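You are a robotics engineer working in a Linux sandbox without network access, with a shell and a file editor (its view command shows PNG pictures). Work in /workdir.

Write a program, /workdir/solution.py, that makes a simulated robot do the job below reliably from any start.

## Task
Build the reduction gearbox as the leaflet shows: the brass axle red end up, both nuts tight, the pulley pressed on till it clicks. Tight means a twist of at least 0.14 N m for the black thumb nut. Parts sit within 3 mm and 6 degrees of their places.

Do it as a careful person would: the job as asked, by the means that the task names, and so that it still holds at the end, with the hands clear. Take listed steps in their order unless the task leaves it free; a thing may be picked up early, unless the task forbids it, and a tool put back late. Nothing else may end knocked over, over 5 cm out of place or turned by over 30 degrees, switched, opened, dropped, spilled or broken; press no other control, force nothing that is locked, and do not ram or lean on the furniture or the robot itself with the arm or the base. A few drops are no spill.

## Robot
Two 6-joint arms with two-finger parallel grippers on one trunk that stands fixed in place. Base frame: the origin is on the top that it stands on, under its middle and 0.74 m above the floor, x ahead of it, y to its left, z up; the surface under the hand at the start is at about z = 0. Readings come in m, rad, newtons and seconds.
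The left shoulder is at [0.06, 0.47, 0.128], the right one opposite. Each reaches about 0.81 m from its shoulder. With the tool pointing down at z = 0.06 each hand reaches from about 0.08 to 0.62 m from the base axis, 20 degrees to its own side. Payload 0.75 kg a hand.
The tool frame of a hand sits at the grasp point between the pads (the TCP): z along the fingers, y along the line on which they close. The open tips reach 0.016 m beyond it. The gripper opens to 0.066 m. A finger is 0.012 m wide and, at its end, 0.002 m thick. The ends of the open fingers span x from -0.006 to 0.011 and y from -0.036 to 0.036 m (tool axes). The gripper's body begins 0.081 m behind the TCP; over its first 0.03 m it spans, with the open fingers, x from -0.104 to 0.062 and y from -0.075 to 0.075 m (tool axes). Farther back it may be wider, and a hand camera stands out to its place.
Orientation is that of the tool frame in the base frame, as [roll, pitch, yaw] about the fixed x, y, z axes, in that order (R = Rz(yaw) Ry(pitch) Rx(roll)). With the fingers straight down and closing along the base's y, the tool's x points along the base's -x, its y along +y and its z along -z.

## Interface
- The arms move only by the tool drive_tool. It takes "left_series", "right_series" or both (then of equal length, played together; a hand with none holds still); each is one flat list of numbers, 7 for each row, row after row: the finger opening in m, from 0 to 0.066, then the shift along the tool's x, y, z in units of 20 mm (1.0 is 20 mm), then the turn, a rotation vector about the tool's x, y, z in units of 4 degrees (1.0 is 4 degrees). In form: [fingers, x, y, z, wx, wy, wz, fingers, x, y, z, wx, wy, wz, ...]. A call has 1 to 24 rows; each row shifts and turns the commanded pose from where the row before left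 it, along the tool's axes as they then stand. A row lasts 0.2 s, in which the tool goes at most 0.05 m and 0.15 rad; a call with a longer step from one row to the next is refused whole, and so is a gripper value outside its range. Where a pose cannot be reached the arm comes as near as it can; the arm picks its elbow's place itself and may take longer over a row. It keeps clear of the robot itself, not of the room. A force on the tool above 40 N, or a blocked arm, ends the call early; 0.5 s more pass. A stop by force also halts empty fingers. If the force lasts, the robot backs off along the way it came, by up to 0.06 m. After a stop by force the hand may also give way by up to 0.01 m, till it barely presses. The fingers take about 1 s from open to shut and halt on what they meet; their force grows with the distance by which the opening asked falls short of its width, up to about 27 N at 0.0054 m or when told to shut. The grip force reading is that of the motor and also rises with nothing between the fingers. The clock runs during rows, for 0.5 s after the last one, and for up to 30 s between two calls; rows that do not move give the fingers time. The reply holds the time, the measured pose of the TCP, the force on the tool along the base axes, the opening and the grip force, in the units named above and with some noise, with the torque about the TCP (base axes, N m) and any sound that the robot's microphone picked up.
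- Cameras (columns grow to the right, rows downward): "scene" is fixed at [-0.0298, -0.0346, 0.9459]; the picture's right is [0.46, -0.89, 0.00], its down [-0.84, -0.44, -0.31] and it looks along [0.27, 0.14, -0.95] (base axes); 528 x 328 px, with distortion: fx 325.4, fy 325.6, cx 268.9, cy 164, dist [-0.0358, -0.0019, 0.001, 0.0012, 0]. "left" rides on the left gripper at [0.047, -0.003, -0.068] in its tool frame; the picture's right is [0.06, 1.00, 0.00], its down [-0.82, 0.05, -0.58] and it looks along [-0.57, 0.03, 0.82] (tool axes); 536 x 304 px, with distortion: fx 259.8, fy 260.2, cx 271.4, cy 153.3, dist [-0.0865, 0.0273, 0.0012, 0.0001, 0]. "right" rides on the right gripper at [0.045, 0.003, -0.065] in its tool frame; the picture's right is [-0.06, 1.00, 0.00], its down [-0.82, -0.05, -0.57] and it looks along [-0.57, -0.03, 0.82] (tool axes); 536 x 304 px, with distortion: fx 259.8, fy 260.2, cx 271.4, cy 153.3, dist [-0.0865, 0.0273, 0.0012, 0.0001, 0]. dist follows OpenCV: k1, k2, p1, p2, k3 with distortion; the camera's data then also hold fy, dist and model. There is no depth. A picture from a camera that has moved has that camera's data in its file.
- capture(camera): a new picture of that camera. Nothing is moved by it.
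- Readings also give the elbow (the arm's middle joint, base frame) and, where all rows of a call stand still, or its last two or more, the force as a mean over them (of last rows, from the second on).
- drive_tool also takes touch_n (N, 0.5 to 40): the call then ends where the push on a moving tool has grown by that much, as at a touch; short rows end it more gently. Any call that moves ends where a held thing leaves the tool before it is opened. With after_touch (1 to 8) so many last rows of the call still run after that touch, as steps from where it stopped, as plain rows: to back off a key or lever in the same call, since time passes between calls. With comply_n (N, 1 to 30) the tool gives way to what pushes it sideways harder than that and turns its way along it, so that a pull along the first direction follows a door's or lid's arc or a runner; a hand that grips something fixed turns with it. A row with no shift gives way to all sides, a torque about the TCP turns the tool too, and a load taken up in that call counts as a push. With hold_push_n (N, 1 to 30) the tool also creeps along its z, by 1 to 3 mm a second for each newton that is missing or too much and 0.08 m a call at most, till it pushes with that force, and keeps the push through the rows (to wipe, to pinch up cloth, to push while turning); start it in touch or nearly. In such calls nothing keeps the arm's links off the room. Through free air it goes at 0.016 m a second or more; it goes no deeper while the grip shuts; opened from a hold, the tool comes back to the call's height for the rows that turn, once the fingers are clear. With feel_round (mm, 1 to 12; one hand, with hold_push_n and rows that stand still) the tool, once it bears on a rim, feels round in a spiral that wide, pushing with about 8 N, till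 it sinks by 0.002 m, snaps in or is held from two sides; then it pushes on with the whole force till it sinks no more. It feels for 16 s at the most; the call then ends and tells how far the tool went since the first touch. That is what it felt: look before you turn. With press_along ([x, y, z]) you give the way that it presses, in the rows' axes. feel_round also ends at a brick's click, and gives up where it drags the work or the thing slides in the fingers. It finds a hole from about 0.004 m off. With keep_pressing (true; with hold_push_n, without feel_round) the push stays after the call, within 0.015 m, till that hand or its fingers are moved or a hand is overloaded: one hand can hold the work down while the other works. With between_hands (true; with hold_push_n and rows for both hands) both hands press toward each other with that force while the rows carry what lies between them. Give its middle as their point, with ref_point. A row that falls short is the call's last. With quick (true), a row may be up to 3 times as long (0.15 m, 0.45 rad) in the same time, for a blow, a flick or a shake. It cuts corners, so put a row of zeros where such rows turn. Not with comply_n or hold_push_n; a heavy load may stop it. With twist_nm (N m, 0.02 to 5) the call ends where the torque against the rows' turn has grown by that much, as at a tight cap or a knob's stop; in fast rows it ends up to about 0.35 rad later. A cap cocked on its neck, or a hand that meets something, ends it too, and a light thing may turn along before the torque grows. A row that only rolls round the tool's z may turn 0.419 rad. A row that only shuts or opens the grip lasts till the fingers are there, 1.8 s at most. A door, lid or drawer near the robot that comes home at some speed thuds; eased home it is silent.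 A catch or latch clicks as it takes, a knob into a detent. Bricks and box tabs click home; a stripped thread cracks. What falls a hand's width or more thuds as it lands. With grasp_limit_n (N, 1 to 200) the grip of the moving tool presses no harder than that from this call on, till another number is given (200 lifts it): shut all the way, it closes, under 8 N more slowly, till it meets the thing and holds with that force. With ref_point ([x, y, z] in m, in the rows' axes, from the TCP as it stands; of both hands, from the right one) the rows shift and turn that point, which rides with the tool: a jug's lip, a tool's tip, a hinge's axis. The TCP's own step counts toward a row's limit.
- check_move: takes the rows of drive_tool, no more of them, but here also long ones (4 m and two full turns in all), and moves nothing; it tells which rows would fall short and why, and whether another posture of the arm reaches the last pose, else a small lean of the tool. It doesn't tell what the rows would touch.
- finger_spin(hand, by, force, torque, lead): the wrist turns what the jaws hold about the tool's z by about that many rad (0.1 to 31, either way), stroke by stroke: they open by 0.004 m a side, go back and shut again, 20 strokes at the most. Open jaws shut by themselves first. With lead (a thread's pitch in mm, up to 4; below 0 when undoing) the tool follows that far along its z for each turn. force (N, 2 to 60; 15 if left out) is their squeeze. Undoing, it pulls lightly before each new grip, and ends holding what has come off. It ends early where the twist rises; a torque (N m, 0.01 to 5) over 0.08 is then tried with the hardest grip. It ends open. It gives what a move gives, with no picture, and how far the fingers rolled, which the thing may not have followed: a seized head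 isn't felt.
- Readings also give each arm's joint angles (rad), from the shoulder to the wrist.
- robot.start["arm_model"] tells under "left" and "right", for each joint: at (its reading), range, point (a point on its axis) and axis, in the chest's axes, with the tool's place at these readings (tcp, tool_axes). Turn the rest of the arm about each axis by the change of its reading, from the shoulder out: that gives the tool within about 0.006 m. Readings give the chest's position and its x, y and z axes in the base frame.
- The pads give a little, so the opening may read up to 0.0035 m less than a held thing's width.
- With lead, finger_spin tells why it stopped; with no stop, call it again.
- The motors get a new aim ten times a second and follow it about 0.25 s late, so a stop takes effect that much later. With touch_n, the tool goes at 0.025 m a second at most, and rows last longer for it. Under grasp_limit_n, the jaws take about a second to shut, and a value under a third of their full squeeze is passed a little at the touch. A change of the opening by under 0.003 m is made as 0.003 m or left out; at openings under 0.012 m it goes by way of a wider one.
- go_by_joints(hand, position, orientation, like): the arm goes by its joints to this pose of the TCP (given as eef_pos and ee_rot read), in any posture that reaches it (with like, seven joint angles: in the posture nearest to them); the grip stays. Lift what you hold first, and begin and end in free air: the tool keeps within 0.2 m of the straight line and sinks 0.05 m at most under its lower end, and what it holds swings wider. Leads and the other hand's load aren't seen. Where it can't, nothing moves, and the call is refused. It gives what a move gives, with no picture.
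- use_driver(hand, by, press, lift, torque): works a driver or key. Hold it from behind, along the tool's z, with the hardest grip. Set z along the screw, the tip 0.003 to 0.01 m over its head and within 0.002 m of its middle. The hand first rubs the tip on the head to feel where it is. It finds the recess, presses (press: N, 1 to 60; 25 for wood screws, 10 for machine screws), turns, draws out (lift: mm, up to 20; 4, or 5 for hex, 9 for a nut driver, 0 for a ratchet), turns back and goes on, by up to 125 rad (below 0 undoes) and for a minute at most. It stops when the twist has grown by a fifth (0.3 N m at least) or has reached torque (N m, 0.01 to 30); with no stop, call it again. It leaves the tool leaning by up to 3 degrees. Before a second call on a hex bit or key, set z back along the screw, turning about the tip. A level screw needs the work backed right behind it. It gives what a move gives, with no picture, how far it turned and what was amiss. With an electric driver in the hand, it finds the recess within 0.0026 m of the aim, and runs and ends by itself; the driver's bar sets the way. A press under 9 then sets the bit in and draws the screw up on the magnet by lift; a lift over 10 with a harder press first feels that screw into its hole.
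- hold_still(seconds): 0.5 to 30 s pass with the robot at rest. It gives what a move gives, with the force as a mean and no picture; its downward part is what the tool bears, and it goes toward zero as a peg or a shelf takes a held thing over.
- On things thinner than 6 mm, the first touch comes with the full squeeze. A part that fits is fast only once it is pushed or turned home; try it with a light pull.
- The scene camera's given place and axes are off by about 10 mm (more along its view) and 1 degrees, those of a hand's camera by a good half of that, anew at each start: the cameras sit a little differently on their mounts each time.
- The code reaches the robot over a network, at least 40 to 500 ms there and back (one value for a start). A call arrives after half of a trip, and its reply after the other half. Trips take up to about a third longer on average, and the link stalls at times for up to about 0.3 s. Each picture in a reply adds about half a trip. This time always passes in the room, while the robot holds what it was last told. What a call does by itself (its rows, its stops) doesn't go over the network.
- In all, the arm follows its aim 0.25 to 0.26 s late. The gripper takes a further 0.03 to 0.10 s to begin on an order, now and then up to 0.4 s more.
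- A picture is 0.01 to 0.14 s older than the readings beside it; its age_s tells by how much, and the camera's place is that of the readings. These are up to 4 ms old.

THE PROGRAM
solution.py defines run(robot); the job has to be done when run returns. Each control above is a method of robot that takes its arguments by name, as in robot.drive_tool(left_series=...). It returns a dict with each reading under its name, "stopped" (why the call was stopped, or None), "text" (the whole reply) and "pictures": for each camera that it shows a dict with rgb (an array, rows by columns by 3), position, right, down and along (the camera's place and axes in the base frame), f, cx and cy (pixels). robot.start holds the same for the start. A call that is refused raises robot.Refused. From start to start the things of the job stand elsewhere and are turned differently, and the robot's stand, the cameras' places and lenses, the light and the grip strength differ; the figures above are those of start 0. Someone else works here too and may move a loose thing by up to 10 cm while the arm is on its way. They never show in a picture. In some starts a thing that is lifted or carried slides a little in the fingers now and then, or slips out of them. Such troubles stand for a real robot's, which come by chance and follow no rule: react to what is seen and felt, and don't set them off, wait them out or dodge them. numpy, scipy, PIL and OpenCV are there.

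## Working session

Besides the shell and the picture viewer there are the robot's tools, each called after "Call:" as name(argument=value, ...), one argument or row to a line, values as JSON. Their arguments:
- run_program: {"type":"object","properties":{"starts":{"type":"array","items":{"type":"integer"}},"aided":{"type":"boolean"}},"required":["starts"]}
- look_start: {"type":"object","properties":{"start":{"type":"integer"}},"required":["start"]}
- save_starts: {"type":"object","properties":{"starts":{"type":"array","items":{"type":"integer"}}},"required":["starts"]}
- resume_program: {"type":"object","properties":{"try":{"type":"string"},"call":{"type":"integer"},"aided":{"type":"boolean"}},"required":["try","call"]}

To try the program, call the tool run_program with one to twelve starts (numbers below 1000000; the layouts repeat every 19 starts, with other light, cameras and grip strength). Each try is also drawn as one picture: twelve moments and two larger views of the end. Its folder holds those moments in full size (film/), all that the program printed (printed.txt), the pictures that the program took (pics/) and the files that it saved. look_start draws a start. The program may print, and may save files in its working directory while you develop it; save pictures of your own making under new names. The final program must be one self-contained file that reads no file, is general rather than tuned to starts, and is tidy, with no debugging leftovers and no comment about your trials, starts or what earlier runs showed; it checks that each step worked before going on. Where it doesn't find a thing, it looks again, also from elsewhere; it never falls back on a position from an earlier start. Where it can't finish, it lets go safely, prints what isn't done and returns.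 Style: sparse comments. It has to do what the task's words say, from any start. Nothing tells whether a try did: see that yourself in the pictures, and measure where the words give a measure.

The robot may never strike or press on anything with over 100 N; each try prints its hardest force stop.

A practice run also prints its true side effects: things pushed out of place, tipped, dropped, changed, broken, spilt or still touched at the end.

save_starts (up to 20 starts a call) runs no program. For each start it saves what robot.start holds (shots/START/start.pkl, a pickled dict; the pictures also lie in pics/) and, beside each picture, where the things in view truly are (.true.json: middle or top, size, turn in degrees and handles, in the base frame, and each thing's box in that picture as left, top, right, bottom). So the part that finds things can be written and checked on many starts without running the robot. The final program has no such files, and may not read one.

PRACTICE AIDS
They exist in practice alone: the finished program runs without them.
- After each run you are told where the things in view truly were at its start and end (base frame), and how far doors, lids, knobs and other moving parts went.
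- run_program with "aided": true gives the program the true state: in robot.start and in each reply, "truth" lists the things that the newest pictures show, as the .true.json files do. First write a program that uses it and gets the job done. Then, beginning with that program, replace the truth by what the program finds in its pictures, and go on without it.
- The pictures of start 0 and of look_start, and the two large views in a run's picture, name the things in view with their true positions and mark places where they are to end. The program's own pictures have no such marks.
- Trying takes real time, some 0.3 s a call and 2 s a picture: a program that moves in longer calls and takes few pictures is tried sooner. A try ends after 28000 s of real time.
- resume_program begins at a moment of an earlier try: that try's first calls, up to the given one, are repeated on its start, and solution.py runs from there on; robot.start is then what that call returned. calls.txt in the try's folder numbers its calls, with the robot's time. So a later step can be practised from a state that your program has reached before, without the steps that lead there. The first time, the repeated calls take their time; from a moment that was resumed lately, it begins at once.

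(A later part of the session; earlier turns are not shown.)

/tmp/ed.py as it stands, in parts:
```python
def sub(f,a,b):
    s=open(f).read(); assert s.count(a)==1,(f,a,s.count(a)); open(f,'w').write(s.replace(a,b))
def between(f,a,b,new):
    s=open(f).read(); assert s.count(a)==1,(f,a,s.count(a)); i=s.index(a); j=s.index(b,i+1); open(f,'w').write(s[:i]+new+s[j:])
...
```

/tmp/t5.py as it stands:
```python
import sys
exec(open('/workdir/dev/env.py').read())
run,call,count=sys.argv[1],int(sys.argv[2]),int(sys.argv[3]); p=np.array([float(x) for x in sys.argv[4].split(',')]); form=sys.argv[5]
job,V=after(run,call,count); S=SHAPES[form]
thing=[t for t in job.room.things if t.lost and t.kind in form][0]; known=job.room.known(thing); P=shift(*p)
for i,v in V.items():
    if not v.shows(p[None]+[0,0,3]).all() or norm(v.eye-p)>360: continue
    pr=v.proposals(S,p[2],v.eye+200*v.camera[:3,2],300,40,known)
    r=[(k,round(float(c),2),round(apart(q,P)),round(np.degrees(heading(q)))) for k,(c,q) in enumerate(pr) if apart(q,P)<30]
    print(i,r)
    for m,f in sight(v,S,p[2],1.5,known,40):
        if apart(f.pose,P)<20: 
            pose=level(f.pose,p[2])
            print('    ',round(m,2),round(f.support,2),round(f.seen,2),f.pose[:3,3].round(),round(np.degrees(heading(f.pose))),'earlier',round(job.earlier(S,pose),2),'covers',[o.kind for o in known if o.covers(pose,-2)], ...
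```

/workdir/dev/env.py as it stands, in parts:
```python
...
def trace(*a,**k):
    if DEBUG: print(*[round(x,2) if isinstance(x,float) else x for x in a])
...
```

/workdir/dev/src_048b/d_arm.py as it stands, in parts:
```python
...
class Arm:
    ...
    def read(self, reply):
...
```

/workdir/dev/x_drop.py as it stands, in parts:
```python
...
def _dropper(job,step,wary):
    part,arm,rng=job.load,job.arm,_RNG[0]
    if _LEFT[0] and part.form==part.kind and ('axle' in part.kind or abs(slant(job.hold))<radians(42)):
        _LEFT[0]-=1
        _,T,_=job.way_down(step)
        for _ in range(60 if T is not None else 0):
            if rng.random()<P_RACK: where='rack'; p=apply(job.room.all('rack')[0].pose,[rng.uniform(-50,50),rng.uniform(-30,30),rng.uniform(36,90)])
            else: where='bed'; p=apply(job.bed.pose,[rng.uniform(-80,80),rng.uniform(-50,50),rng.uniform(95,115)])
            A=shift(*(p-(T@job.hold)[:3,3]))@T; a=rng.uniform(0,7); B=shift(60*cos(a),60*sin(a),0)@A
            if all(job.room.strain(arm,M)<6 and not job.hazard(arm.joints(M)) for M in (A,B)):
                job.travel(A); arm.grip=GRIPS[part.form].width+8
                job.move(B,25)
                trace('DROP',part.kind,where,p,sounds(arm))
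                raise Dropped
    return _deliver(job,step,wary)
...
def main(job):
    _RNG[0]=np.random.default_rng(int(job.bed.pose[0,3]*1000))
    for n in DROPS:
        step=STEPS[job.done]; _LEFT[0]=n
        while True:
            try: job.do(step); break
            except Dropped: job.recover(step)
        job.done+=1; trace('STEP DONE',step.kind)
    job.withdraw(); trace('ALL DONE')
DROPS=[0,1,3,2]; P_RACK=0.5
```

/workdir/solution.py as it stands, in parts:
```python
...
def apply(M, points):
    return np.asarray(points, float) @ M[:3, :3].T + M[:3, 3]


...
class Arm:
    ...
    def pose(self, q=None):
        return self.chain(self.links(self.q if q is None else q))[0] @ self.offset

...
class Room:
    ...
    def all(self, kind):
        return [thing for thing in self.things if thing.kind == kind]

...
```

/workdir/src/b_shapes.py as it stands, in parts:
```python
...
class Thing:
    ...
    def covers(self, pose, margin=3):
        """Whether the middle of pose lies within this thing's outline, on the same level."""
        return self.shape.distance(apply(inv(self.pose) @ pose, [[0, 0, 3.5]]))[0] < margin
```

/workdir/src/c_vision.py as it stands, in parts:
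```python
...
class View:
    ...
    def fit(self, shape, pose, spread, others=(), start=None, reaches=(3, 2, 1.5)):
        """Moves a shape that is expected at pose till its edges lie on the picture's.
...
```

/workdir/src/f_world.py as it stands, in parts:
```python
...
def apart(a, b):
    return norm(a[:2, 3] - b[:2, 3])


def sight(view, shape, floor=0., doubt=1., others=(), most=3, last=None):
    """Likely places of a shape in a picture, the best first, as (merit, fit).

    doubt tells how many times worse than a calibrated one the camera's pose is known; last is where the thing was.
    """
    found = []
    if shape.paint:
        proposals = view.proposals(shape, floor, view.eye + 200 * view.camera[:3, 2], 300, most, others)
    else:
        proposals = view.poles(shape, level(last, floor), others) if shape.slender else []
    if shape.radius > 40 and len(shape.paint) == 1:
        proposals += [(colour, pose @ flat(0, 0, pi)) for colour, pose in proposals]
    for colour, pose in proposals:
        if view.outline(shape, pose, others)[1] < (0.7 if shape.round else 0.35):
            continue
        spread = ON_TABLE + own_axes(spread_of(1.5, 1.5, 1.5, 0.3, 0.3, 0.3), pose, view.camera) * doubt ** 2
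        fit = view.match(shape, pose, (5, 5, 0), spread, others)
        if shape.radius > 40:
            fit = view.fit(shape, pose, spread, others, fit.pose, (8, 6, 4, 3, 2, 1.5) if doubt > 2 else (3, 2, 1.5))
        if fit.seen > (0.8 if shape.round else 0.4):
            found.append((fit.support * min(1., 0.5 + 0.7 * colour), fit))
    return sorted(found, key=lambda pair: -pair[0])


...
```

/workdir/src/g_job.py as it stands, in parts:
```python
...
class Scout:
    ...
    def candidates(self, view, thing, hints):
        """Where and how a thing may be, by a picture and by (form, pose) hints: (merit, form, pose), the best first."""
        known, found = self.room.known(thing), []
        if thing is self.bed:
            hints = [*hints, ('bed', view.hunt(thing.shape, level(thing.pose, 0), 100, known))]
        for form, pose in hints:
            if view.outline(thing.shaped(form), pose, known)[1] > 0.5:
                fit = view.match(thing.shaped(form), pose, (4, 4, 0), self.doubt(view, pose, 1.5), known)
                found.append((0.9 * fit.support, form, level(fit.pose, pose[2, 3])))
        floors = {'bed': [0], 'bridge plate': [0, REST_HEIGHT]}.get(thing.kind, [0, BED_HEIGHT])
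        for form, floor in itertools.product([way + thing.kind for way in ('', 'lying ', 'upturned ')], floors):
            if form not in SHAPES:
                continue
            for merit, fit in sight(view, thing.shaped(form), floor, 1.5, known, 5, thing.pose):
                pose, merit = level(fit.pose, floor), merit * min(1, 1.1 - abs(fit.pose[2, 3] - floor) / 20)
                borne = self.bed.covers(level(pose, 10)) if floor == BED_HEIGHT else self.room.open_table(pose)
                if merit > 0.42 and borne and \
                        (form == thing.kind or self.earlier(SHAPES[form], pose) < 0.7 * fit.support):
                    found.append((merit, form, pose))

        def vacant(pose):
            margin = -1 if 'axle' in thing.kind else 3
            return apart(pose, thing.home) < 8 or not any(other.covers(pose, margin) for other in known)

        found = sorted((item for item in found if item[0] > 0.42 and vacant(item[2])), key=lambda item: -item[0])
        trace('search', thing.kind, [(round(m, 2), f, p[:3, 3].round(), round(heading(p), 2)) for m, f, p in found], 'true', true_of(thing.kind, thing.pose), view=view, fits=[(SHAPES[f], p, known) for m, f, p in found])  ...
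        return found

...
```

View /tmp/m.png

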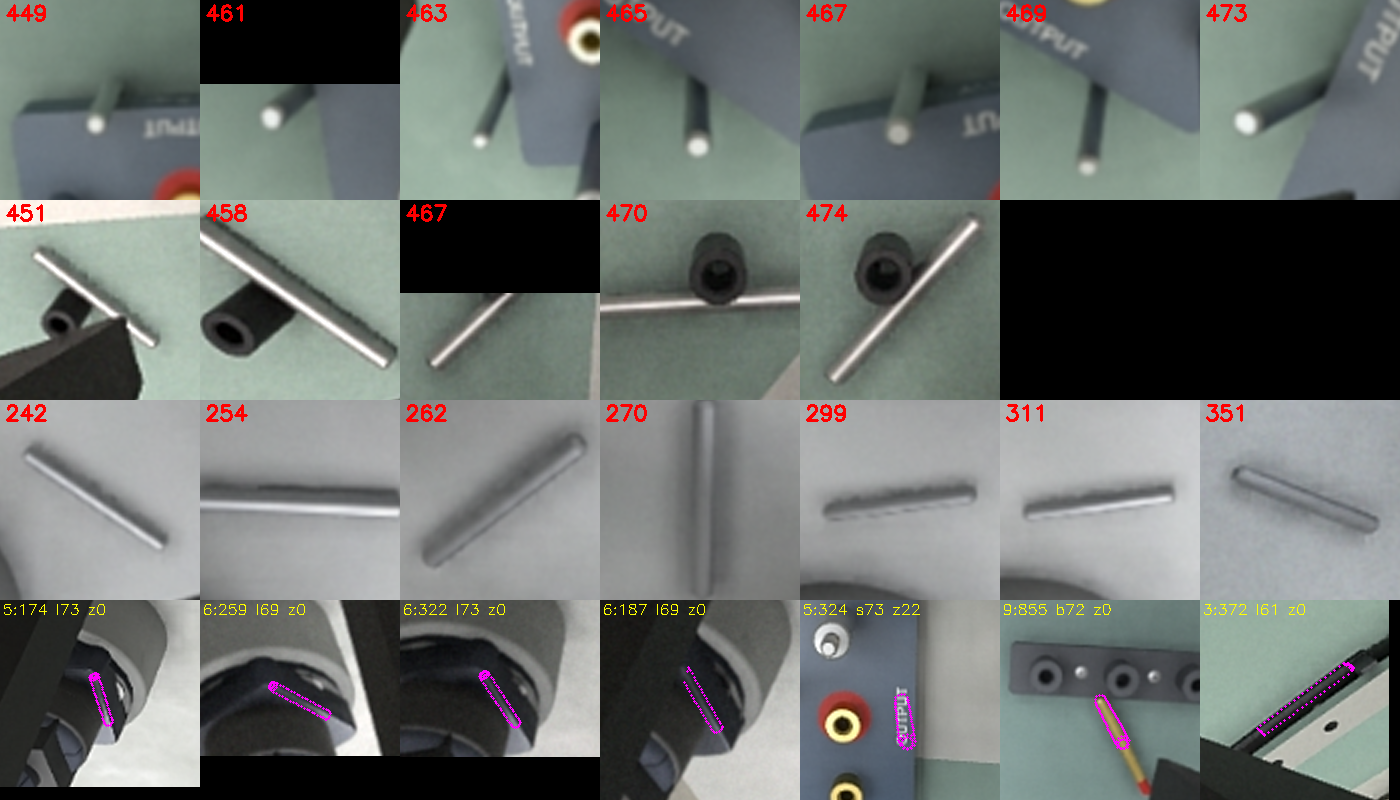

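```bash
cd /workdir && python3 /tmp/t5.py 049_start3 447 14 210,-90,0 'lying steel axle'; awk -F'[][]' '$2>=443 && $2<=476' runs/049_start3/trace.txt | sed 's/np.float64//g; s/array//g; s/true None//' | cut -c1-200 | head -20
```

```text
451 [(1, 0.42, 2, 38)]
458 [(0, 0.76, 3, 38)]
     0.71 0.71 0.72 [210. -92.   0.] 40 earlier 0.03 covers ['long collar'] False
467 [(4, 0.4, 27, 38), (7, 0.3, 6, 38)]
     0.36 0.46 0.92 [225. -78.   0.] 40 earlier 0.03 covers [] False
470 [(0, 0.73, 1, 38)]
     0.82 0.82 0.72 [210. -90.   0.] 40 earlier 0.03 covers [] False
474 [(0, 0.82, 1, 38)]
     0.81 0.81 0.67 [210. -90.   0.] 40 earlier 0.03 covers [] False
477 [(0, 0.59, 16, 38), (3, 0.33, 17, 38)]
     0.54 0.6 0.72 [215. -86.   0.] 38 earlier 0.08 covers [] False
480 [(0, 0.7, 6, 38), (2, 0.31, 28, 45)]
     0.69 0.7 0.61 [210. -91.   0.] 38 earlier 0.03 covers [] False
482 [(0, 0.65, 10, 38), (2, 0.33, 24, 45)]
     0.59 0.61 0.67 [210. -91.   0.] 40 earlier 0.08 covers [] False
485 [(0, 0.71, 4, 38), (3, 0.27, 29, 45)]
     0.76 0.76 0.61 [210. -90.   0.] 40 earlier 0.08 covers [] False
488 [(2, 0.56, 8, 38), (6, 0.29, 27, 38)]
     0.63 0.7 0.42 [211. -94.   0.] 38 earlier 0.09 covers [] False
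[443] DROP steel axle bed [186.4  -0.9  98. ] 
[449] search steel axle [] 
[451] search steel axle [((0.59), 'steel axle', ([210.,  60.,   0.]), 2.39), ((0.58), 'steel axle', ([209.,  60.,   0.]), 2.39)] 
[454] search steel axle [] 
[458] search steel axle [((0.49), 'steel axle', ([236.,  36.,  22.]), 2.39)] 
[462] search steel axle [] 
[465] search steel axle [] 
[467] search steel axle [((0.76), 'lying steel axle', ([211., -90.,   0.]), 0.69), ((0.47), 'steel axle', ([218.,  -2.,  22.]), 2.39), ((0.45), 'steel axle', ([251.,  30.,  22.]), 2.39), ((0.43), 'ste
[470] search steel axle [((0.77), 'lying steel axle', ([210., -90.,   0.]), 0.67), ((0.74), 'lying steel axle', ([210., -90.,   0.]), 0.67)] 
[474] search steel axle [((0.76), 'lying steel axle', ([210., -90.,   0.]), 0.69), ((0.73), 'lying steel axle', ([209., -91.,   0.]), 0.69), ((0.51), 'steel axle', ([251.,  27.,  22.]), 2.39)] 
[474] === plan Step(kind='steel axle', x=7.4, seat=22, low=22, mouth=34) lying steel axle 6.87 right lean 0.00 [ 1.2  0.4  1.7 -0.   1.   0.5] False
```

```bash
cd /workdir && python3 - <<'EOF'
exec(open('dev/ed.py').read())
between(G,"        def vacant(pose):","        trace('search'","""        def vacant(form, pose):
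            if 'axle' in form:
                return not any(other.covers(pose, -1) for other in (known if form == thing.kind else [self.bed]))
            return not any(other.covers(pose) for other in known)

        found = sorted((item for item in found if item[0] > 0.42
                        and (vacant(*item[1:]) or apart(item[2], thing.home) < 8)), key=lambda item: -item[0])
""")
W='src/f_world.py'
sub(W,"    found = []\n    if shape.paint:","    found, least = [], 0.4 if not shape.round else 0.6 if shape.slender else 0.8\n    if shape.paint:")
sub(W,"[1] < (0.7 if shape.round else 0.35):","[1] < 0.875 * least:")
sub(W,"if fit.seen > (0.8 if shape.round else 0.4):","if fit.seen > least:")
EOF
cat > /tmp/x.py <<'EOF'
_c=cases
def cases(p): return [c for c in _c(p) if (c[0][2:3]+'_'+c[0][9:],c[1]) in [('9_16',441),('9_3',443),('9_1',334),('9_10',397)]]
EOF
python3 dev/t_find.py '049_*' "$(cat /tmp/x.py)"; awk -F'[][]' '$2>=100 && $2<=225' runs/049_start16/trace.txt | sed 's/np.float64//g; s/array//g; s/true None//' | cut -c1-170 | grep -vE 'hover|settled|  found|calib' | head -50
```

```text
1:334 s22 . .!s43 . . .
10:397 s0 -!s44 . . 78!s44 42!s52 67!s50 -!s47!s43
16:441 s0 . -!s51 . . . . 69 - - 68 . -!s59 . .
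3:443 l0 . .!s59!s58 .!s59 71!s49 .!s53 . .!s47!s45 82 81!s51
hit/vis/fp/views [ 8 14 17 35] cases without hit 1 of 4
[113] === plan Step(kind='motor', x=-55.0, seat=6, low=15.5, mouth=22) motor 4.63 left lean -8.00 [-1.4  0.7  1.2 -0.1  1.2 -1.9] False
[115]   route 60 20.00 start 0 max 0 end 0
[118] sees motor 0.78 1.00 [ 1.1  0.1 -1.1  0.2 -0.6 16.6] in tool [ -1.6  -1.5 131.6] 
[121] sees motor 0.56 1.00 [-1.5 -0.1  1.9 -0.2  0.4 -0.4] in tool [-4.7 -0.4 62. ] 
[123] sees motor 0.51 1.00 [ 1.2  0.5  0.2  0.2 -0.2 -0.3] in tool [-1.3 -1.9 30.8] 
[128] sees motor 0.60 1.00 [ 0.  -0.6  0.5 -0.2 -0.6  0.1] in tool [ 0.4 -1.9 20.5] 
[129] shut 22.30 33.50 [ 0.4 -2.  -0. ]
[131] held 22.30 0.60 0.96 moved [ 0.7  0.2 -0.1] up [8.5 0.1] est [111.  -54.7  34.2] 
[131] === lay down motor 2.85 [225.9  -0.   20. ]
[135] held 22.30 0.68 0.96 moved [ 0.1  0.2 -0.2] up [ 8.5 -0.3] est [229.4  -0.9  12.4] 
[136] set down [230.1  -1.9   2.1] [-1.5  4.3 -0.3]
[140] === plan Step(kind='motor', x=-55.0, seat=6, low=15.5, mouth=22) motor 2.75 left lean 0.00 [-1.2  0.6  1.3  0.   1.2  0. ] False
[144] sees motor 0.68 1.00 [-2.9 -0.2 -1.  -0.2  0.3  3.3] in tool [  2.3   2.  130.7] 
[148] sees motor 0.73 1.00 [-0.1  0.8 -0.5  0.1  0.4 -0.4] in tool [ 0.9 -1.3 65.8] 
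[150] sees motor 0.66 1.00 [-0.  -0.2  0.2  0.4  0.6  0.2] in tool [ 4.2 -1.5 28.2] 
[154] sees motor 0.64 1.00 [ 0.1 -0.4  0.4  0.2  0.5 -0.4] in tool [ 2.  -0.5 24.5] 
[155] shut 22.60 33.20 [ 0.6 -1.9 -0.1]
[157] held 22.60 0.67 0.89 moved [ 0.4 -0.2 -0.2] up [-0.3  0.1] est [231.4   1.   30.8] 
[157] === lay down motor 2.81 [231.1  -1.9  24.3]
[160] held 22.60 0.70 0.90 moved [ 0.1 -0.  -0.2] up [-0.3  0.2] est [230.8   1.7  16.4] 
[161] set down [230.2  -0.7   1. ] [-1.   1.2  3.1]
[165] === plan Step(kind='motor', x=-55.0, seat=6, low=15.5, mouth=22) motor 2.75 left lean 0.00 [-1.2  0.6  1.3  0.   1.2  0. ] False
[168] sees motor 0.76 1.00 [-1.5  2.2 -0.9  0.   0.3 -0.1] in tool [  2.1   0.6 132.8] 
[171] sees motor 0.73 1.00 [-0.1  0.5 -0.6  0.2  0.2  0.3] in tool [ 1.3  0.7 64.2] 
[173] sees motor 0.64 1.00 [ 0.1 -0.2  0.4  0.4  0.5  0.1] in tool [ 4.1  0.4 29.3] 
[175] sees motor 0.66 1.00 [-0.3  0.2  0.4  0.4  0.6  0. ] in tool [ 3.1 -0.1 25.5] 
[176] shut 22.30 32.90 [-0.  -0.4  0.1]
[178] held 22.30 0.67 0.88 moved [ 0.9 -0.   0. ] up [-0.4  0.1] est [231.8  -1.9  32.3] 
[178] === deliver 3.10 15.50 [-0.9  0.1  2.1  0.   1.  -2.3]
[183] held 22.30 0.62 0.87 moved [-0.8  0.2 -0.5] up [ 1.5 -0.1] est [268.1 201.2 100.2] 
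[183] bed 0.92 0.16 [ 0.2 -0.4  0.5 -0.1 -0.4 -0. ] at [273.3 146.6   0.5] 
[186] bed 0.75 0.98 [-0.5  0.2  0.1  0.   0.   0.1] at [273.5 147.1   0.1] 
[189] held 22.30 0.63 0.87 moved [-0.   0.1 -0. ] up [ 1.7 -0.2] est [267.6 200.7 100.4] 
[189] bed 0.89 0.17 [ 0.4 -0.4  0.2 -0.  -0.1 -0. ] at [273.1 146.7   0.2] 
[191] held 22.30 0.63 0.88 moved [0.1 0.1 0. ] up [ 1.5 -0.4] est [266.8 200.8  39.7] 
[191] bed 0.69 0.27 [ 0.   0.1 -0.  -0.  -0.   0. ] at [273.2 146.6   0.1] 
[193] held 22.30 0.65 0.88 moved [ 0.   0.1 -0.1] up [ 1.5 -0.5] est [267.6 201.4  27.8] 
[193] bed 0.67 0.29 [-0.3  0.1 -0.2  0.   0.1  0. ] at [273.3 146.9  -0. ] 
[194]   bear 4 0 to 21 [-0.5  0.4 19.9] [-0.7  1.1  3.6] 
[195]   bear 4 0 to 17.45 [-0.8  0.2 15.9] [-1.4  2.2  5.5] 
[203] bed 0.75 0.64 [-0.3  0.6 -0.   0.2  0.1  0. ] at [273.9 147.3  -0. ] 
[203] inspect motor 0.35 0.74 [ 0.2 -0.1 -1. ] or 0.74 [0.4 0.2 8.7] 
[207] bed 0.79 0.86 [ 0.  -0.2  0.3 -0.  -0.  -0.1] at [273.7 147.3   0.3] 
[213] push 4 [0.4 0.7 9.9] [-0.5  0.8  0.4] 
[214] push 4 [ 1.2 -0.1  7.3] [-0.4  0.4  3.7] 
[215] push 4 [0.1 0.6 4.8] [0.1 0.1 4. ] 
[216] push 4 [0.6 0.6 1.5] [-0.3  1.   3.6] 
[217] push 4 [ 0.5  0.5 -0.8] [-0.9  1.   4.9] 
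[218] push 4 [ 0.4  0.4 -0.7] [-1.5  0.5  5.9] 
[219] push 8 [ 0.7  0.2 -0.8] [-1.2  1.3 14.5] 
```

```bash
cd /workdir && python3 - <<'EOF'
s=open('dev/x_drop.py').read()
s=s.replace("""            if rng.random()<P_RACK: where='rack'; p=apply(job.room.all('rack')[0].pose,[rng.uniform(-50,50),rng.uniform(-30,30),rng.uniform(36,90)])
""","""            if rng.random()<P_RACK:
                if 'axle' in part.kind: where='rack'; p=apply(job.room.all('rack')[0].pose,[rng.uniform(-50,50),rng.uniform(-30,30),rng.uniform(36,90)])
                else: where='way'; u=rng.random(); p=part.pose[:3,3]*u+(1-u)*job.bed.pose[:3,3]; p[2]=rng.uniform(34,112)
""")
s=s.replace("    for n in DROPS:\n","    for n in DROPS[int(job.bed.pose[1,3]*1000)%len(DROPS)]:\n")
s=s.replace("DROPS=[0,1,3,2]; P_RACK=0.5","DROPS=[[1,0,0,0,1,1,1,1,1],[0,0,0,0,0,0,0,0,0,1,1,1,1]]; P_RACK=0.5")
open('dev/x_drop.py','w').write(s)
EOF
cat src/*.py dev/log.py dev/x_drop.py > solution.py && python3 -m py_compile solution.py
```

```text
(no output)
```

Call:
run_program(
  starts=[2,4,7,8,11,12,13,14,15,17],
)

```text
start 2: the program ran to its end; ended at 1704 s after 1210 calls; force stops 0; side effects: none; picture: runs/050_start2/film.png
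truly, at the start (base frame, m): gearbox bed middle [0.281, -0.011, 0.041], turned -83.0 degrees; pinion motor middle [0.177, 0.426, 0.018], turned 47.0 degrees; long collar middle [0.32, 0.154, 0.009], turned 175.0 degrees; white nylon gear middle [0.293, -0.17, 0.008], turned 16.0 degrees; yellow nylon gear middle [0.166, 0.239, 0.008], turned 173.0 degrees; green nylon gear middle [0.159, 0.154, 0.007], turned 78.0 degrees; bridge plate middle [0.415, 0.0, 0.015], turned -90.0 degrees; black thumb nut middle [0.071, -0.141, 0.006], turned 34.0 degrees; black thumb nut middle [0.285, -0.229, 0.006], turned 77.0 degrees; output pulley middle [0.191, -0.163, 0.007], turned 0.0 degrees; drive wheel middle [0.365, -0.46, 0.03], turned 90.0 degrees; brass thumb nut middle [0.41, -0.39, 0.008], turned -90.0 degrees; tall spacer middle [0.345, -0.385, 0.014], turned -90.0 degrees; robot chassis middle [0.31, -0.61, 0.042], turned -90.0 degrees; brass thumb nut middle [0.41, -0.334, 0.008], turned -90.0 degrees; tall spacer middle [0.345, -0.335, 0.014], turned -90.0 degrees
truly, at the end (base frame, m): gearbox bed middle [0.282, -0.011, 0.041], turned -83.0 degrees; pinion motor middle [0.275, 0.043, 0.024], turned -61.0 degrees; white nylon gear middle [0.279, 0.014, 0.042], turned 51.0 degrees; yellow nylon gear middle [0.283, -0.018, 0.051], turned 178.0 degrees; green nylon gear middle [0.286, -0.053, 0.059], turned 81.0 degrees; bridge plate middle [0.281, -0.011, 0.07], turned -83.0 degrees; black thumb nut middle [0.292, -0.094, 0.079], turned -89.0 degrees; black thumb nut middle [0.272, 0.072, 0.079], turned 125.0 degrees; output pulley middle [0.286, -0.053, 0.084], turned 68.0 degrees; yellow drive motor middle [0.245, -0.465, 0.011], turned -90.0 degrees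; drive wheel middle [0.365, -0.46, 0.03], turned 90.0 degrees; long battery cell middle [0.273, -0.365, 0.012], turned -90.0 degrees; tall spacer middle [0.345, -0.385, 0.014], turned -90.0 degrees; long battery cell middle [0.227, -0.365, 0.012], turned -90.0 degrees; robot chassis middle [0.31, -0.61, 0.042], turned -90.0 degrees; tall spacer middle [0.345, -0.335, 0.014], turned -90.0 degrees
motor: the left hand fell short of its aim
motor: the motor slid in the fingers
bridge plate: the part slipped out of the fingers
thumb nut: the thumb nut is the wrong way round

start 4: the program ran to its end; ended at 1222 s after 740 calls; force stops 0; side effects: none; picture: runs/050_start4/film.png
truly, at the start (base frame, m): gearbox bed middle [0.275, -0.046, 0.041], turned -96.0 degrees; pinion motor middle [0.101, 0.159, 0.018], turned 140.0 degrees; white nylon gear middle [0.138, 0.053, 0.008], turned 68.0 degrees; yellow nylon gear middle [0.292, 0.112, 0.008], turned 75.0 degrees; green nylon gear middle [0.407, 0.093, 0.007], turned -84.0 degrees; bridge plate middle [0.365, -0.05, 0.015], turned -90.0 degrees; black thumb nut middle [0.232, -0.34, 0.006], turned 106.0 degrees; black thumb nut middle [0.084, -0.279, 0.006], turned 177.0 degrees; output pulley middle [0.335, -0.193, 0.007], turned 59.0 degrees; leaflet middle [0.584, -0.02, 0.133], turned -90.0 degrees; tall spacer middle [0.295, -0.385, 0.014], turned -90.0 degrees; brass thumb nut middle [0.36, -0.384, 0.008], turned -90.0 degrees; long battery cell middle [0.223, -0.415, 0.012], turned -90.0 degrees; long battery cell middle [0.177, -0.415, 0.012], turned -90.0 degrees; drive wheel middle [0.315, -0.51, 0.03], turned 90.0 degrees
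truly, at the end (base frame, m): gearbox bed middle [0.275, -0.046, 0.041], turned -96.0 degrees; pinion motor middle [0.28, 0.009, 0.024], turned 128.0 degrees; short steel axle middle [0.274, -0.053, 0.049], turned -20.0 degrees; short steel axle middle [0.278, -0.021, 0.049], turned 130.0 degrees; long output axle middle [0.271, -0.088, 0.055], turned -51.0 degrees; short collar middle [0.275, -0.053, 0.039], turned -180.0 degrees; long collar middle [0.271, -0.088, 0.043], turned -134.0 degrees; white nylon gear middle [0.334, -0.041, 0.017], turned 77.0 degrees; yellow nylon gear middle [0.292, 0.112, 0.008], turned 75.0 degrees; green nylon gear middle [0.407, 0.093, 0.007], turned -84.0 degrees; bridge plate middle [0.365, -0.05, 0.015], turned -90.0 degrees; black thumb nut middle [0.232, -0.34, 0.006], turned 106.0 degrees; black thumb nut middle [0.084, -0.279, 0.006], turned 177.0 degrees; output pulley middle [0.335, -0.193, 0.007], turned 59.0 degrees; drive wheel middle [0.315, -0.51, 0.03], turned 90.0 degrees; tall spacer middle [0.295, -0.435, 0.014], turned -90.0 degrees

start 7: the program ran to its end; ended at 1558 s after 937 calls; force stops 0; side effects: none; picture: runs/050_start7/film.png
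truly, at the start (base frame, m): gearbox bed middle [0.295, 0.03, 0.041], turned -90.0 degrees; pinion motor middle [0.365, 0.08, 0.018], turned 95.0 degrees; short collar middle [0.353, -0.036, 0.005], turned 88.0 degrees; white nylon gear middle [0.2, -0.013, 0.008], turned 177.0 degrees; yellow nylon gear middle [0.289, 0.201, 0.008], turned 159.0 degrees; green nylon gear middle [0.308, 0.302, 0.007], turned -133.0 degrees; bridge plate middle [0.415, 0.0, 0.015], turned -90.0 degrees; black thumb nut middle [0.191, 0.084, 0.006], turned 155.0 degrees; black thumb nut middle [0.285, -0.231, 0.006], turned -159.0 degrees; output pulley middle [0.281, -0.134, 0.007], turned 12.0 degrees; leaflet middle [0.615, 0.025, 0.133], turned -95.0 degrees; tall spacer middle [0.345, -0.335, 0.014], turned -90.0 degrees; brass thumb nut middle [0.41, -0.334, 0.008], turned -90.0 degrees; long battery cell middle [0.273, -0.365, 0.012], turned -90.0 degrees; long battery cell middle [0.227, -0.365, 0.012], turned -90.0 degrees; tall spacer middle [0.345, -0.385, 0.014], turned -90.0 degrees
truly, at the end (base frame, m): gearbox bed middle [0.295, 0.03, 0.041], turned -90.0 degrees; pinion motor middle [0.295, 0.085, 0.024], turned -54.0 degrees; short steel axle middle [0.296, 0.055, 0.049], turned -110.0 degrees; short steel axle middle [0.295, 0.023, 0.049], turned -128.0 degrees; long output axle middle [0.294, -0.013, 0.055], turned -87.0 degrees; white nylon gear middle [0.296, 0.055, 0.042], turned 9.0 degrees; yellow nylon gear middle [0.295, 0.023, 0.051], turned 123.0 degrees; green nylon gear middle [0.294, -0.013, 0.059], turned 40.0 degrees; bridge plate middle [0.415, 0.0, 0.015], turned -90.0 degrees; black thumb nut middle [0.191, 0.085, 0.006], turned 156.0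 degrees; black thumb nut middle [0.285, -0.231, 0.006], turned -159.0 degrees; output pulley middle [0.281, -0.134, 0.007], turned 12.0 degrees; yellow drive motor middle [0.245, -0.465, 0.011], turned -90.0 degrees; drive wheel middle [0.365, -0.46, 0.03], turned 90.0 degrees; long battery cell middle [0.273, -0.365, 0.012], turned -90.0 degrees; tall spacer middle [0.345, -0.385, 0.014], turned -90.0 degrees
long collar: the long collar is out of reach
long collar: the long collar is out of reach
long collar: the long collar is out of reach
white gear: the white gear is not where it was
green gear: the green gear is not where it was
green gear: the green gear is not where it was

start 8: the program ran to its end; ended at 1182 s after 712 calls; force stops 0; side effects: none; picture: runs/050_start8/film.png
truly, at the start (base frame, m): gearbox bed middle [0.417, 0.343, 0.041], turned -120.0 degrees; pinion motor middle [0.245, 0.03, 0.018], turned -171.0 degrees; short steel axle middle [0.23, 0.285, 0.031], turned -90.0 degrees; long output axle middle [0.23, 0.247, 0.037], turned -90.0 degrees; short collar middle [0.355, 0.01, 0.005], turned -60.0 degrees; long collar middle [0.302, 0.324, 0.009], turned 174.0 degrees; white nylon gear middle [0.177, -0.211, 0.008], turned -10.0 degrees; yellow nylon gear middle [0.287, 0.159, 0.008], turned -160.0 degrees; green nylon gear middle [0.201, 0.17, 0.007], turned -26.0 degrees; bridge plate middle [0.415, 0.0, 0.015], turned -90.0 degrees; black thumb nut middle [0.198, 0.048, 0.006], turned 123.0 degrees; black thumb nut middle [0.289, 0.07, 0.006], turned -79.0 degrees; output pulley middle [0.237, -0.135, 0.007], turned 84.0 degrees; leaflet middle [0.585, -0.058, 0.133], turned -84.0 degrees; tall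 spacer middle [0.345, -0.335, 0.014], turned -90.0 degrees; brass thumb nut middle [0.41, -0.334, 0.008], turned -90.0 degrees
truly, at the end (base frame, m): gearbox bed middle [0.417, 0.343, 0.041], turned -120.0 degrees; pinion motor middle [0.445, 0.39, 0.024], turned -60.0 degrees; short steel axle middle [0.43, 0.364, 0.049], turned -75.0 degrees; short steel axle middle [0.414, 0.336, 0.049], turned -36.0 degrees; long output axle middle [0.397, 0.306, 0.055], turned -24.0 degrees; white nylon gear middle [0.43, 0.364, 0.042], turned -35.0 degrees; yellow nylon gear middle [0.414, 0.336, 0.051], turned -72.0 degrees; green nylon gear middle [0.397, 0.306, 0.059], turned 57.0 degrees; bridge plate middle [0.375, 0.361, 0.003], turned -120.0 degrees; black thumb nut middle [0.198, 0.048, 0.006], turned 123.0 degrees; black thumb nut middle [0.289, 0.07, 0.006], turned -79.0 degrees; output pulley middle [0.237, -0.135, 0.007], turned 84.0 degrees; drive wheel middle [0.365, -0.46, 0.03], turned 90.0 degrees; yellow drive motor middle [0.245, -0.465, 0.011], turned -90.0 degrees; long battery cell middle [0.273, -0.365, 0.012], turned -90.0 degrees; tall spacer middle [0.345, -0.385, 0.014], turned -90.0 degrees
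bridge plate: the bridge plate is out of reach
bridge plate: the bridge plate is out of reach
bridge plate: the bridge plate is out of reach
bridge plate: the bridge plate is out of reach
bridge plate: the bridge plate is out of reach
bridge plate: the bridge plate is out of reach
bridge plate: the bridge plate is out of reach
bridge plate: the bridge plate is out of reach
bridge plate: the bridge plate is out of reach
bridge plate: the bridge plate is out of reach
bridge plate: the bridge plate is out of reach
bridge plate: the bridge plate is out of reach
bridge plate: the bridge plate is out of reach
bridge plate: the bridge plate is out of reach

start 11: the program ran to its end; ended at 1001 s after 624 calls; force stops 0; side effects: none; picture: runs/050_start11/film.png
truly, at the start (base frame, m): gearbox bed middle [0.296, 0.124, 0.041], turned -52.0 degrees; pinion motor middle [0.294, -0.152, 0.018], turned -86.0 degrees; long output axle middle [0.23, 0.247, 0.037], turned -90.0 degrees; short collar middle [0.285, -0.035, 0.005], turned 134.0 degrees; long collar middle [0.135, 0.018, 0.009], turned -116.0 degrees; white nylon gear middle [0.148, -0.124, 0.008], turned 167.0 degrees; yellow nylon gear middle [0.482, -0.056, 0.008], turned 23.0 degrees; green nylon gear middle [0.319, 0.328, 0.007], turned 45.0 degrees; bridge plate middle [0.415, 0.0, 0.015], turned -90.0 degrees; black thumb nut middle [0.267, -0.255, 0.006], turned 56.0 degrees; black thumb nut middle [0.461, -0.133, 0.006], turned 21.0 degrees; output pulley middle [0.336, -0.223, 0.007], turned -172.0 degrees; drive wheel middle [0.365, -0.46, 0.03], turned 90.0 degrees; brass thumb nut middle [0.41, -0.39, 0.008], turned -90.0 degrees; tall spacer middle [0.345, -0.385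, 0.014], turned -90.0 degrees; brass thumb nut middle [0.41, -0.334, 0.008], turned -90.0 degrees
truly, at the end (base frame, m): gearbox bed middle [0.296, 0.124, 0.041], turned -52.0 degrees; pinion motor middle [0.262, 0.168, 0.024], turned 160.0 degrees; long output axle middle [0.322, 0.091, 0.055], turned -90.0 degrees; long collar middle [0.322, 0.091, 0.043], turned -141.0 degrees; white nylon gear middle [0.325, 0.154, 0.022], turned 159.0 degrees; yellow nylon gear middle [0.482, -0.056, 0.008], turned 23.0 degrees; green nylon gear middle [0.319, 0.328, 0.007], turned 45.0 degrees; bridge plate middle [0.415, 0.0, 0.015], turned -90.0 degrees; black thumb nut middle [0.267, -0.255, 0.006], turned 56.0 degrees; black thumb nut middle [0.461, -0.133, 0.006], turned 21.0 degrees; output pulley middle [0.336, -0.223, 0.007], turned -172.0 degrees; yellow drive motor middle [0.245, -0.465, 0.011], turned -90.0 degrees; drive wheel middle [0.365, -0.46, 0.03], turned 90.0 degrees; long battery cell middle [0.273, -0.365, 0.012], turned -90.0 degrees; tall spacer middle [0.345, -0.385, 0.014], turned -90.0 degrees; robot chassis middle [0.31, -0.61, 0.042], turned -90.0 degrees

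start 12: the program ran to its end; ended at 1971 s after 1306 calls; force stops 0; side effects: none; picture: runs/050_start12/film.png
truly, at the start (base frame, m): gearbox bed middle [0.125, -0.025, 0.041], turned 69.0 degrees; pinion motor middle [0.058, 0.112, 0.018], turned -112.0 degrees; short collar middle [0.133, 0.339, 0.005], turned 144.0 degrees; long collar middle [0.343, 0.316, 0.009], turned 27.0 degrees; white nylon gear middle [0.315, -0.109, 0.008], turned 86.0 degrees; yellow nylon gear middle [0.249, 0.224, 0.008], turned 112.0 degrees; green nylon gear middle [0.134, 0.232, 0.007], turned -149.0 degrees; bridge plate middle [0.415, 0.1, 0.015], turned -90.0 degrees; black thumb nut middle [0.218, 0.122, 0.006], turned -27.0 degrees; black thumb nut middle [0.338, 0.008, 0.006], turned -80.0 degrees; output pulley middle [0.206, -0.181, 0.007], turned 74.0 degrees; tall spacer middle [0.345, -0.235, 0.014], turned -90.0 degrees; long battery cell middle [0.273, -0.265, 0.012], turned -90.0 degrees; long battery cell middle [0.227, -0.265, 0.012], turned -90.0 degrees; tall spacer middle [0.345, -0.285, 0.014], turned -90.0 degrees; leaflet middle [0.581, 0.241, 0.133], turned -98.0 degrees
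truly, at the end (base frame, m): gearbox bed middle [0.125, -0.025, 0.041], turned 69.0 degrees; pinion motor middle [0.105, -0.076, 0.024], turned 87.0 degrees; short steel axle middle [0.116, -0.048, 0.049], turned -171.0 degrees; short steel axle middle [0.127, -0.018, 0.049], turned 69.0 degrees; long output axle middle [0.139, 0.015, 0.055], turned -154.0 degrees; short collar middle [0.127, 0.22, 0.013], turned -36.0 degrees; long collar middle [0.14, 0.015, 0.043], turned 160.0 degrees; white nylon gear middle [0.315, -0.109, 0.008], turned 86.0 degrees; yellow nylon gear middle [0.249, 0.224, 0.008], turned 112.0 degrees; green nylon gear middle [0.134, 0.232, 0.007], turned -149.0 degrees; bridge plate middle [0.415, 0.1, 0.015], turned -90.0 degrees; black thumb nut middle [0.219, 0.124, 0.006], turned -27.0 degrees; black thumb nut middle [0.338, 0.008, 0.006], turned -80.0 degrees; output pulley middle [0.206, -0.181, 0.007], turned 74.0 degrees; robot chassis middle [0.31, -0.51, 0.042], turned -90.0 degrees; yellow drive motor middle [0.245, -0.365, 0.011], turned -90.0 degrees
motor: the motor slid in the fingers
motor: the motor is not where it was
long collar: the long collar is out of reach
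long collar: the long collar is out of reach

start 13: the program ran to its end; ended at 1680 s after 1087 calls; force stops 0; side effects: none; picture: runs/050_start13/film.png
truly, at the start (base frame, m): gearbox bed middle [0.313, -0.004, 0.041], turned 108.0 degrees; pinion motor middle [0.223, 0.011, 0.018], turned 90.0 degrees; short steel axle middle [0.23, 0.323, 0.031], turned -90.0 degrees; short steel axle middle [0.23, 0.285, 0.031], turned -90.0 degrees; long output axle middle [0.23, 0.247, 0.037], turned -90.0 degrees; long collar middle [0.15, 0.291, 0.009], turned 16.0 degrees; white nylon gear middle [0.483, -0.21, 0.008], turned -115.0 degrees; yellow nylon gear middle [0.111, 0.096, 0.008], turned 43.0 degrees; green nylon gear middle [0.422, 0.217, 0.007], turned -156.0 degrees; bridge plate middle [0.415, 0.0, 0.015], turned -90.0 degrees; black thumb nut middle [0.263, 0.188, 0.006], turned 110.0 degrees; black thumb nut middle [0.143, -0.022, 0.006], turned 47.0 degrees; output pulley middle [0.253, -0.175, 0.007], turned 114.0 degrees; drive wheel middle [0.365, -0.46, 0.03], turned 90.0 degrees; brass thumb nut middle [0.41, -0.39, 0.008], turned -90.0 degrees; tall spacer middle [0.345, -0.385, 0.014], turned -90.0 degrees
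truly, at the end (base frame, m): gearbox bed middle [0.313, -0.004, 0.041], turned 108.0 degrees; pinion motor middle [0.33, -0.056, 0.024], turned -16.0 degrees; short steel axle middle [0.321, -0.028, 0.049], turned -101.0 degrees; short steel axle middle [0.31, 0.003, 0.049], turned 93.0 degrees; white nylon gear middle [0.32, -0.028, 0.042], turned -76.0 degrees; yellow nylon gear middle [0.31, 0.003, 0.051], turned 54.0 degrees; green nylon gear middle [0.299, 0.036, 0.059], turned 155.0 degrees; bridge plate middle [0.312, -0.004, 0.07], turned 108.0 degrees; black thumb nut middle [0.287, 0.076, 0.079], turned -43.0 degrees; black thumb nut middle [0.339, -0.084, 0.079], turned 150.0 degrees; output pulley middle [0.299, 0.036, 0.084], turned 109.0 degrees; yellow drive motor middle [0.245, -0.465, 0.011], turned -90.0 degrees; drive wheel middle [0.365, -0.46, 0.03], turned 90.0 degrees; long battery cell middle [0.273, -0.365, 0.012], turned -90.0 degrees; long battery cell middle [0.227, -0.365, 0.012], turned -90.0 degrees; robot chassis middle [0.31, -0.61, 0.042], turned -90.0 degrees
motor: the motor is not in the fingers
steel axle: the part slipped out of the fingers
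thumb nut: the thumb nut is not where it was
pulley: the pulley is the wrong way round

start 14: the program ran to its end; ended at 1572 s after 809 calls; force stops 0; side effects: none; picture: runs/050_start14/film.png
truly, at the start (base frame, m): gearbox bed middle [0.232, 0.03, 0.041], turned -80.0 degrees; pinion motor middle [0.086, 0.148, 0.018], turned -149.0 degrees; short steel axle middle [0.18, 0.273, 0.031], turned -90.0 degrees; short steel axle middle [0.18, 0.235, 0.031], turned -90.0 degrees; long output axle middle [0.18, 0.197, 0.037], turned -90.0 degrees; short collar middle [0.325, 0.048, 0.005], turned 88.0 degrees; long collar middle [0.263, 0.289, 0.009], turned 135.0 degrees; white nylon gear middle [0.428, -0.19, 0.008], turned 7.0 degrees; yellow nylon gear middle [0.362, 0.12, 0.008], turned 154.0 degrees; green nylon gear middle [0.118, 0.056, 0.007], turned 23.0 degrees; bridge plate middle [0.365, -0.05, 0.015], turned -90.0 degrees; black thumb nut middle [0.203, -0.144, 0.006], turned 80.0 degrees; black thumb nut middle [0.106, -0.078, 0.006], turned -74.0 degrees; output pulley middle [0.436, -0.026, 0.007], turned -66.0 degrees; drive wheel middle [0.315, -0.51, 0.03], turned 90.0 degrees; brass thumb nut middle [0.36, -0.44, 0.008], turned -90.0 degrees
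truly, at the end (base frame, m): gearbox bed middle [0.232, 0.03, 0.041], turned -80.0 degrees; pinion motor middle [0.183, 0.049, 0.012], turned -173.0 degrees; short steel axle middle [0.18, 0.273, 0.031], turned -90.0 degrees; short steel axle middle [0.18, 0.235, 0.031], turned -90.0 degrees; long output axle middle [0.18, 0.197, 0.037], turned -90.0 degrees; short collar middle [0.325, 0.048, 0.005], turned 88.0 degrees; long collar middle [0.263, 0.289, 0.009], turned 135.0 degrees; white nylon gear middle [0.428, -0.19, 0.008], turned 7.0 degrees; yellow nylon gear middle [0.362, 0.12, 0.008], turned 154.0 degrees; green nylon gear middle [0.117, 0.055, 0.007], turned 21.0 degrees; bridge plate middle [0.365, -0.05, 0.015], turned -90.0 degrees; black thumb nut middle [0.203, -0.144, 0.006], turned 80.0 degrees; black thumb nut middle [0.106, -0.078, 0.006], turned -74.0 degrees; output pulley middle [0.436, -0.026, 0.007], turned -66.0 degrees; drive wheel middle [0.315, -0.51, 0.03], turned 90.0 degrees; tall spacer middle [0.295, -0.435, 0.014], turned -90.0 degrees
motor: the motor is out of reach
motor: the motor is out of reach
motor: the motor is out of reach
motor: the motor is out of reach
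motor: the motor is out of reach
motor: the motor is out of reach
motor: the motor is out of reach
motor: the motor is out of reach
motor: the motor is out of reach
motor: the motor is out of reach
motor: the motor is out of reach
motor: the motor is out of reach

start 15: the program ran to its end; ended at 1356 s after 758 calls; force stops 0; side effects: none; picture: runs/050_start15/film.png
truly, at the start (base frame, m): gearbox bed middle [0.317, -0.083, 0.041], turned 98.0 degrees; pinion motor middle [0.248, 0.072, 0.018], turned -109.0 degrees; short collar middle [0.485, 0.017, 0.005], turned -39.0 degrees; long collar middle [0.25, 0.146, 0.009], turned 53.0 degrees; white nylon gear middle [0.295, -0.249, 0.008], turned 62.0 degrees; yellow nylon gear middle [0.07, 0.11, 0.008], turned 157.0 degrees; green nylon gear middle [0.418, 0.277, 0.007], turned 66.0 degrees; bridge plate middle [0.415, 0.0, 0.015], turned -90.0 degrees; black thumb nut middle [0.186, 0.112, 0.006], turned 38.0 degrees; black thumb nut middle [0.462, 0.07, 0.006], turned -79.0 degrees; output pulley middle [0.084, -0.093, 0.007], turned 158.0 degrees; leaflet middle [0.623, 0.036, 0.133], turned -89.0 degrees; tall spacer middle [0.345, -0.335, 0.014], turned -90.0 degrees; brass thumb nut middle [0.41, -0.334, 0.008], turned -90.0 degrees; long battery cell middle [0.273, -0.365, 0.012], turned -90.0 degrees; long battery cell middle [0.227, -0.365, 0.012], turned -90.0 degrees
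truly, at the end (base frame, m): gearbox bed middle [0.317, -0.083, 0.041], turned 98.0 degrees; pinion motor middle [0.325, -0.137, 0.024], turned 165.0 degrees; short steel axle middle [0.316, -0.075, 0.049], turned -75.0 degrees; short steel axle middle [0.32, -0.108, 0.049], turned -77.0 degrees; long output axle middle [0.311, -0.041, 0.055], turned -124.0 degrees; white nylon gear middle [0.32, -0.108, 0.042], turned 146.0 degrees; yellow nylon gear middle [0.311, -0.041, 0.06], turned -55.0 degrees; green nylon gear middle [0.418, 0.277, 0.007], turned 66.0 degrees; bridge plate middle [0.415, 0.0, 0.015], turned -90.0 degrees; black thumb nut middle [0.186, 0.112, 0.006], turned 38.0 degrees; black thumb nut middle [0.462, 0.07, 0.006], turned -79.0 degrees; output pulley middle [0.084, -0.093, 0.007], turned 158.0 degrees; yellow drive motor middle [0.245, -0.465, 0.011], turned -90.0 degrees; drive wheel middle [0.365, -0.46, 0.03], turned 90.0 degrees; long battery cell middle [0.273, -0.365, 0.012], turned -90.0 degrees; tall spacer middle [0.345, -0.385, 0.014], turned -90.0 degrees

start 17: the program ran to its end; ended at 1150 s after 725 calls; force stops 0; side effects: none; picture: runs/050_start17/film.png
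truly, at the start (base frame, m): gearbox bed middle [0.216, 0.038, 0.041], turned 167.0 degrees; pinion motor middle [0.274, 0.166, 0.018], turned -23.0 degrees; short steel axle middle [0.23, 0.323, 0.031], turned -90.0 degrees; short steel axle middle [0.23, 0.285, 0.031], turned -90.0 degrees; long output axle middle [0.23, 0.247, 0.037], turned -90.0 degrees; short collar middle [0.461, 0.009, 0.005], turned 17.0 degrees; long collar middle [0.477, -0.047, 0.009], turned -75.0 degrees; white nylon gear middle [0.349, -0.066, 0.008], turned -117.0 degrees; yellow nylon gear middle [0.436, 0.23, 0.008], turned -95.0 degrees; green nylon gear middle [0.321, 0.256, 0.007], turned -170.0 degrees; bridge plate middle [0.415, 0.0, 0.015], turned -90.0 degrees; black thumb nut middle [0.469, -0.187, 0.006], turned 148.0 degrees; black thumb nut middle [0.337, -0.286, 0.006], turned -67.0 degrees; output pulley middle [0.232, -0.141, 0.007], turned -108.0 degrees; leaflet middle [0.621, 0.014, 0.133], turned -91.0 degrees; tall spacer middle [0.345, -0.335, 0.014], turned -90.0 degrees
truly, at the end (base frame, m): gearbox bed middle [0.216, 0.038, 0.041], turned 167.0 degrees; pinion motor middle [0.27, 0.026, 0.024], turned -36.0 degrees; short steel axle middle [0.241, 0.033, 0.049], turned -74.0 degrees; short steel axle middle [0.209, 0.04, 0.049], turned -86.0 degrees; long output axle middle [0.176, 0.048, 0.055], turned -114.0 degrees; short collar middle [0.21, 0.04, 0.039], turned -48.0 degrees; long collar middle [0.176, 0.048, 0.043], turned -70.0 degrees; white nylon gear middle [0.157, 0.03, 0.043], turned -38.0 degrees; yellow nylon gear middle [0.436, 0.23, 0.008], turned -95.0 degrees; green nylon gear middle [0.321, 0.256, 0.007], turned -170.0 degrees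; bridge plate middle [0.415, 0.0, 0.015], turned -90.0 degrees; black thumb nut middle [0.469, -0.187, 0.006], turned 148.0 degrees; black thumb nut middle [0.337, -0.286, 0.006], turned -67.0 degrees; output pulley middle [0.232, -0.141, 0.007], turned -108.0 degrees; yellow drive motor middle [0.245, -0.465, 0.011], turned -90.0 degrees; drive wheel middle [0.365, -0.46, 0.03], turned 90.0 degrees
long collar: the long collar is not where it was
```

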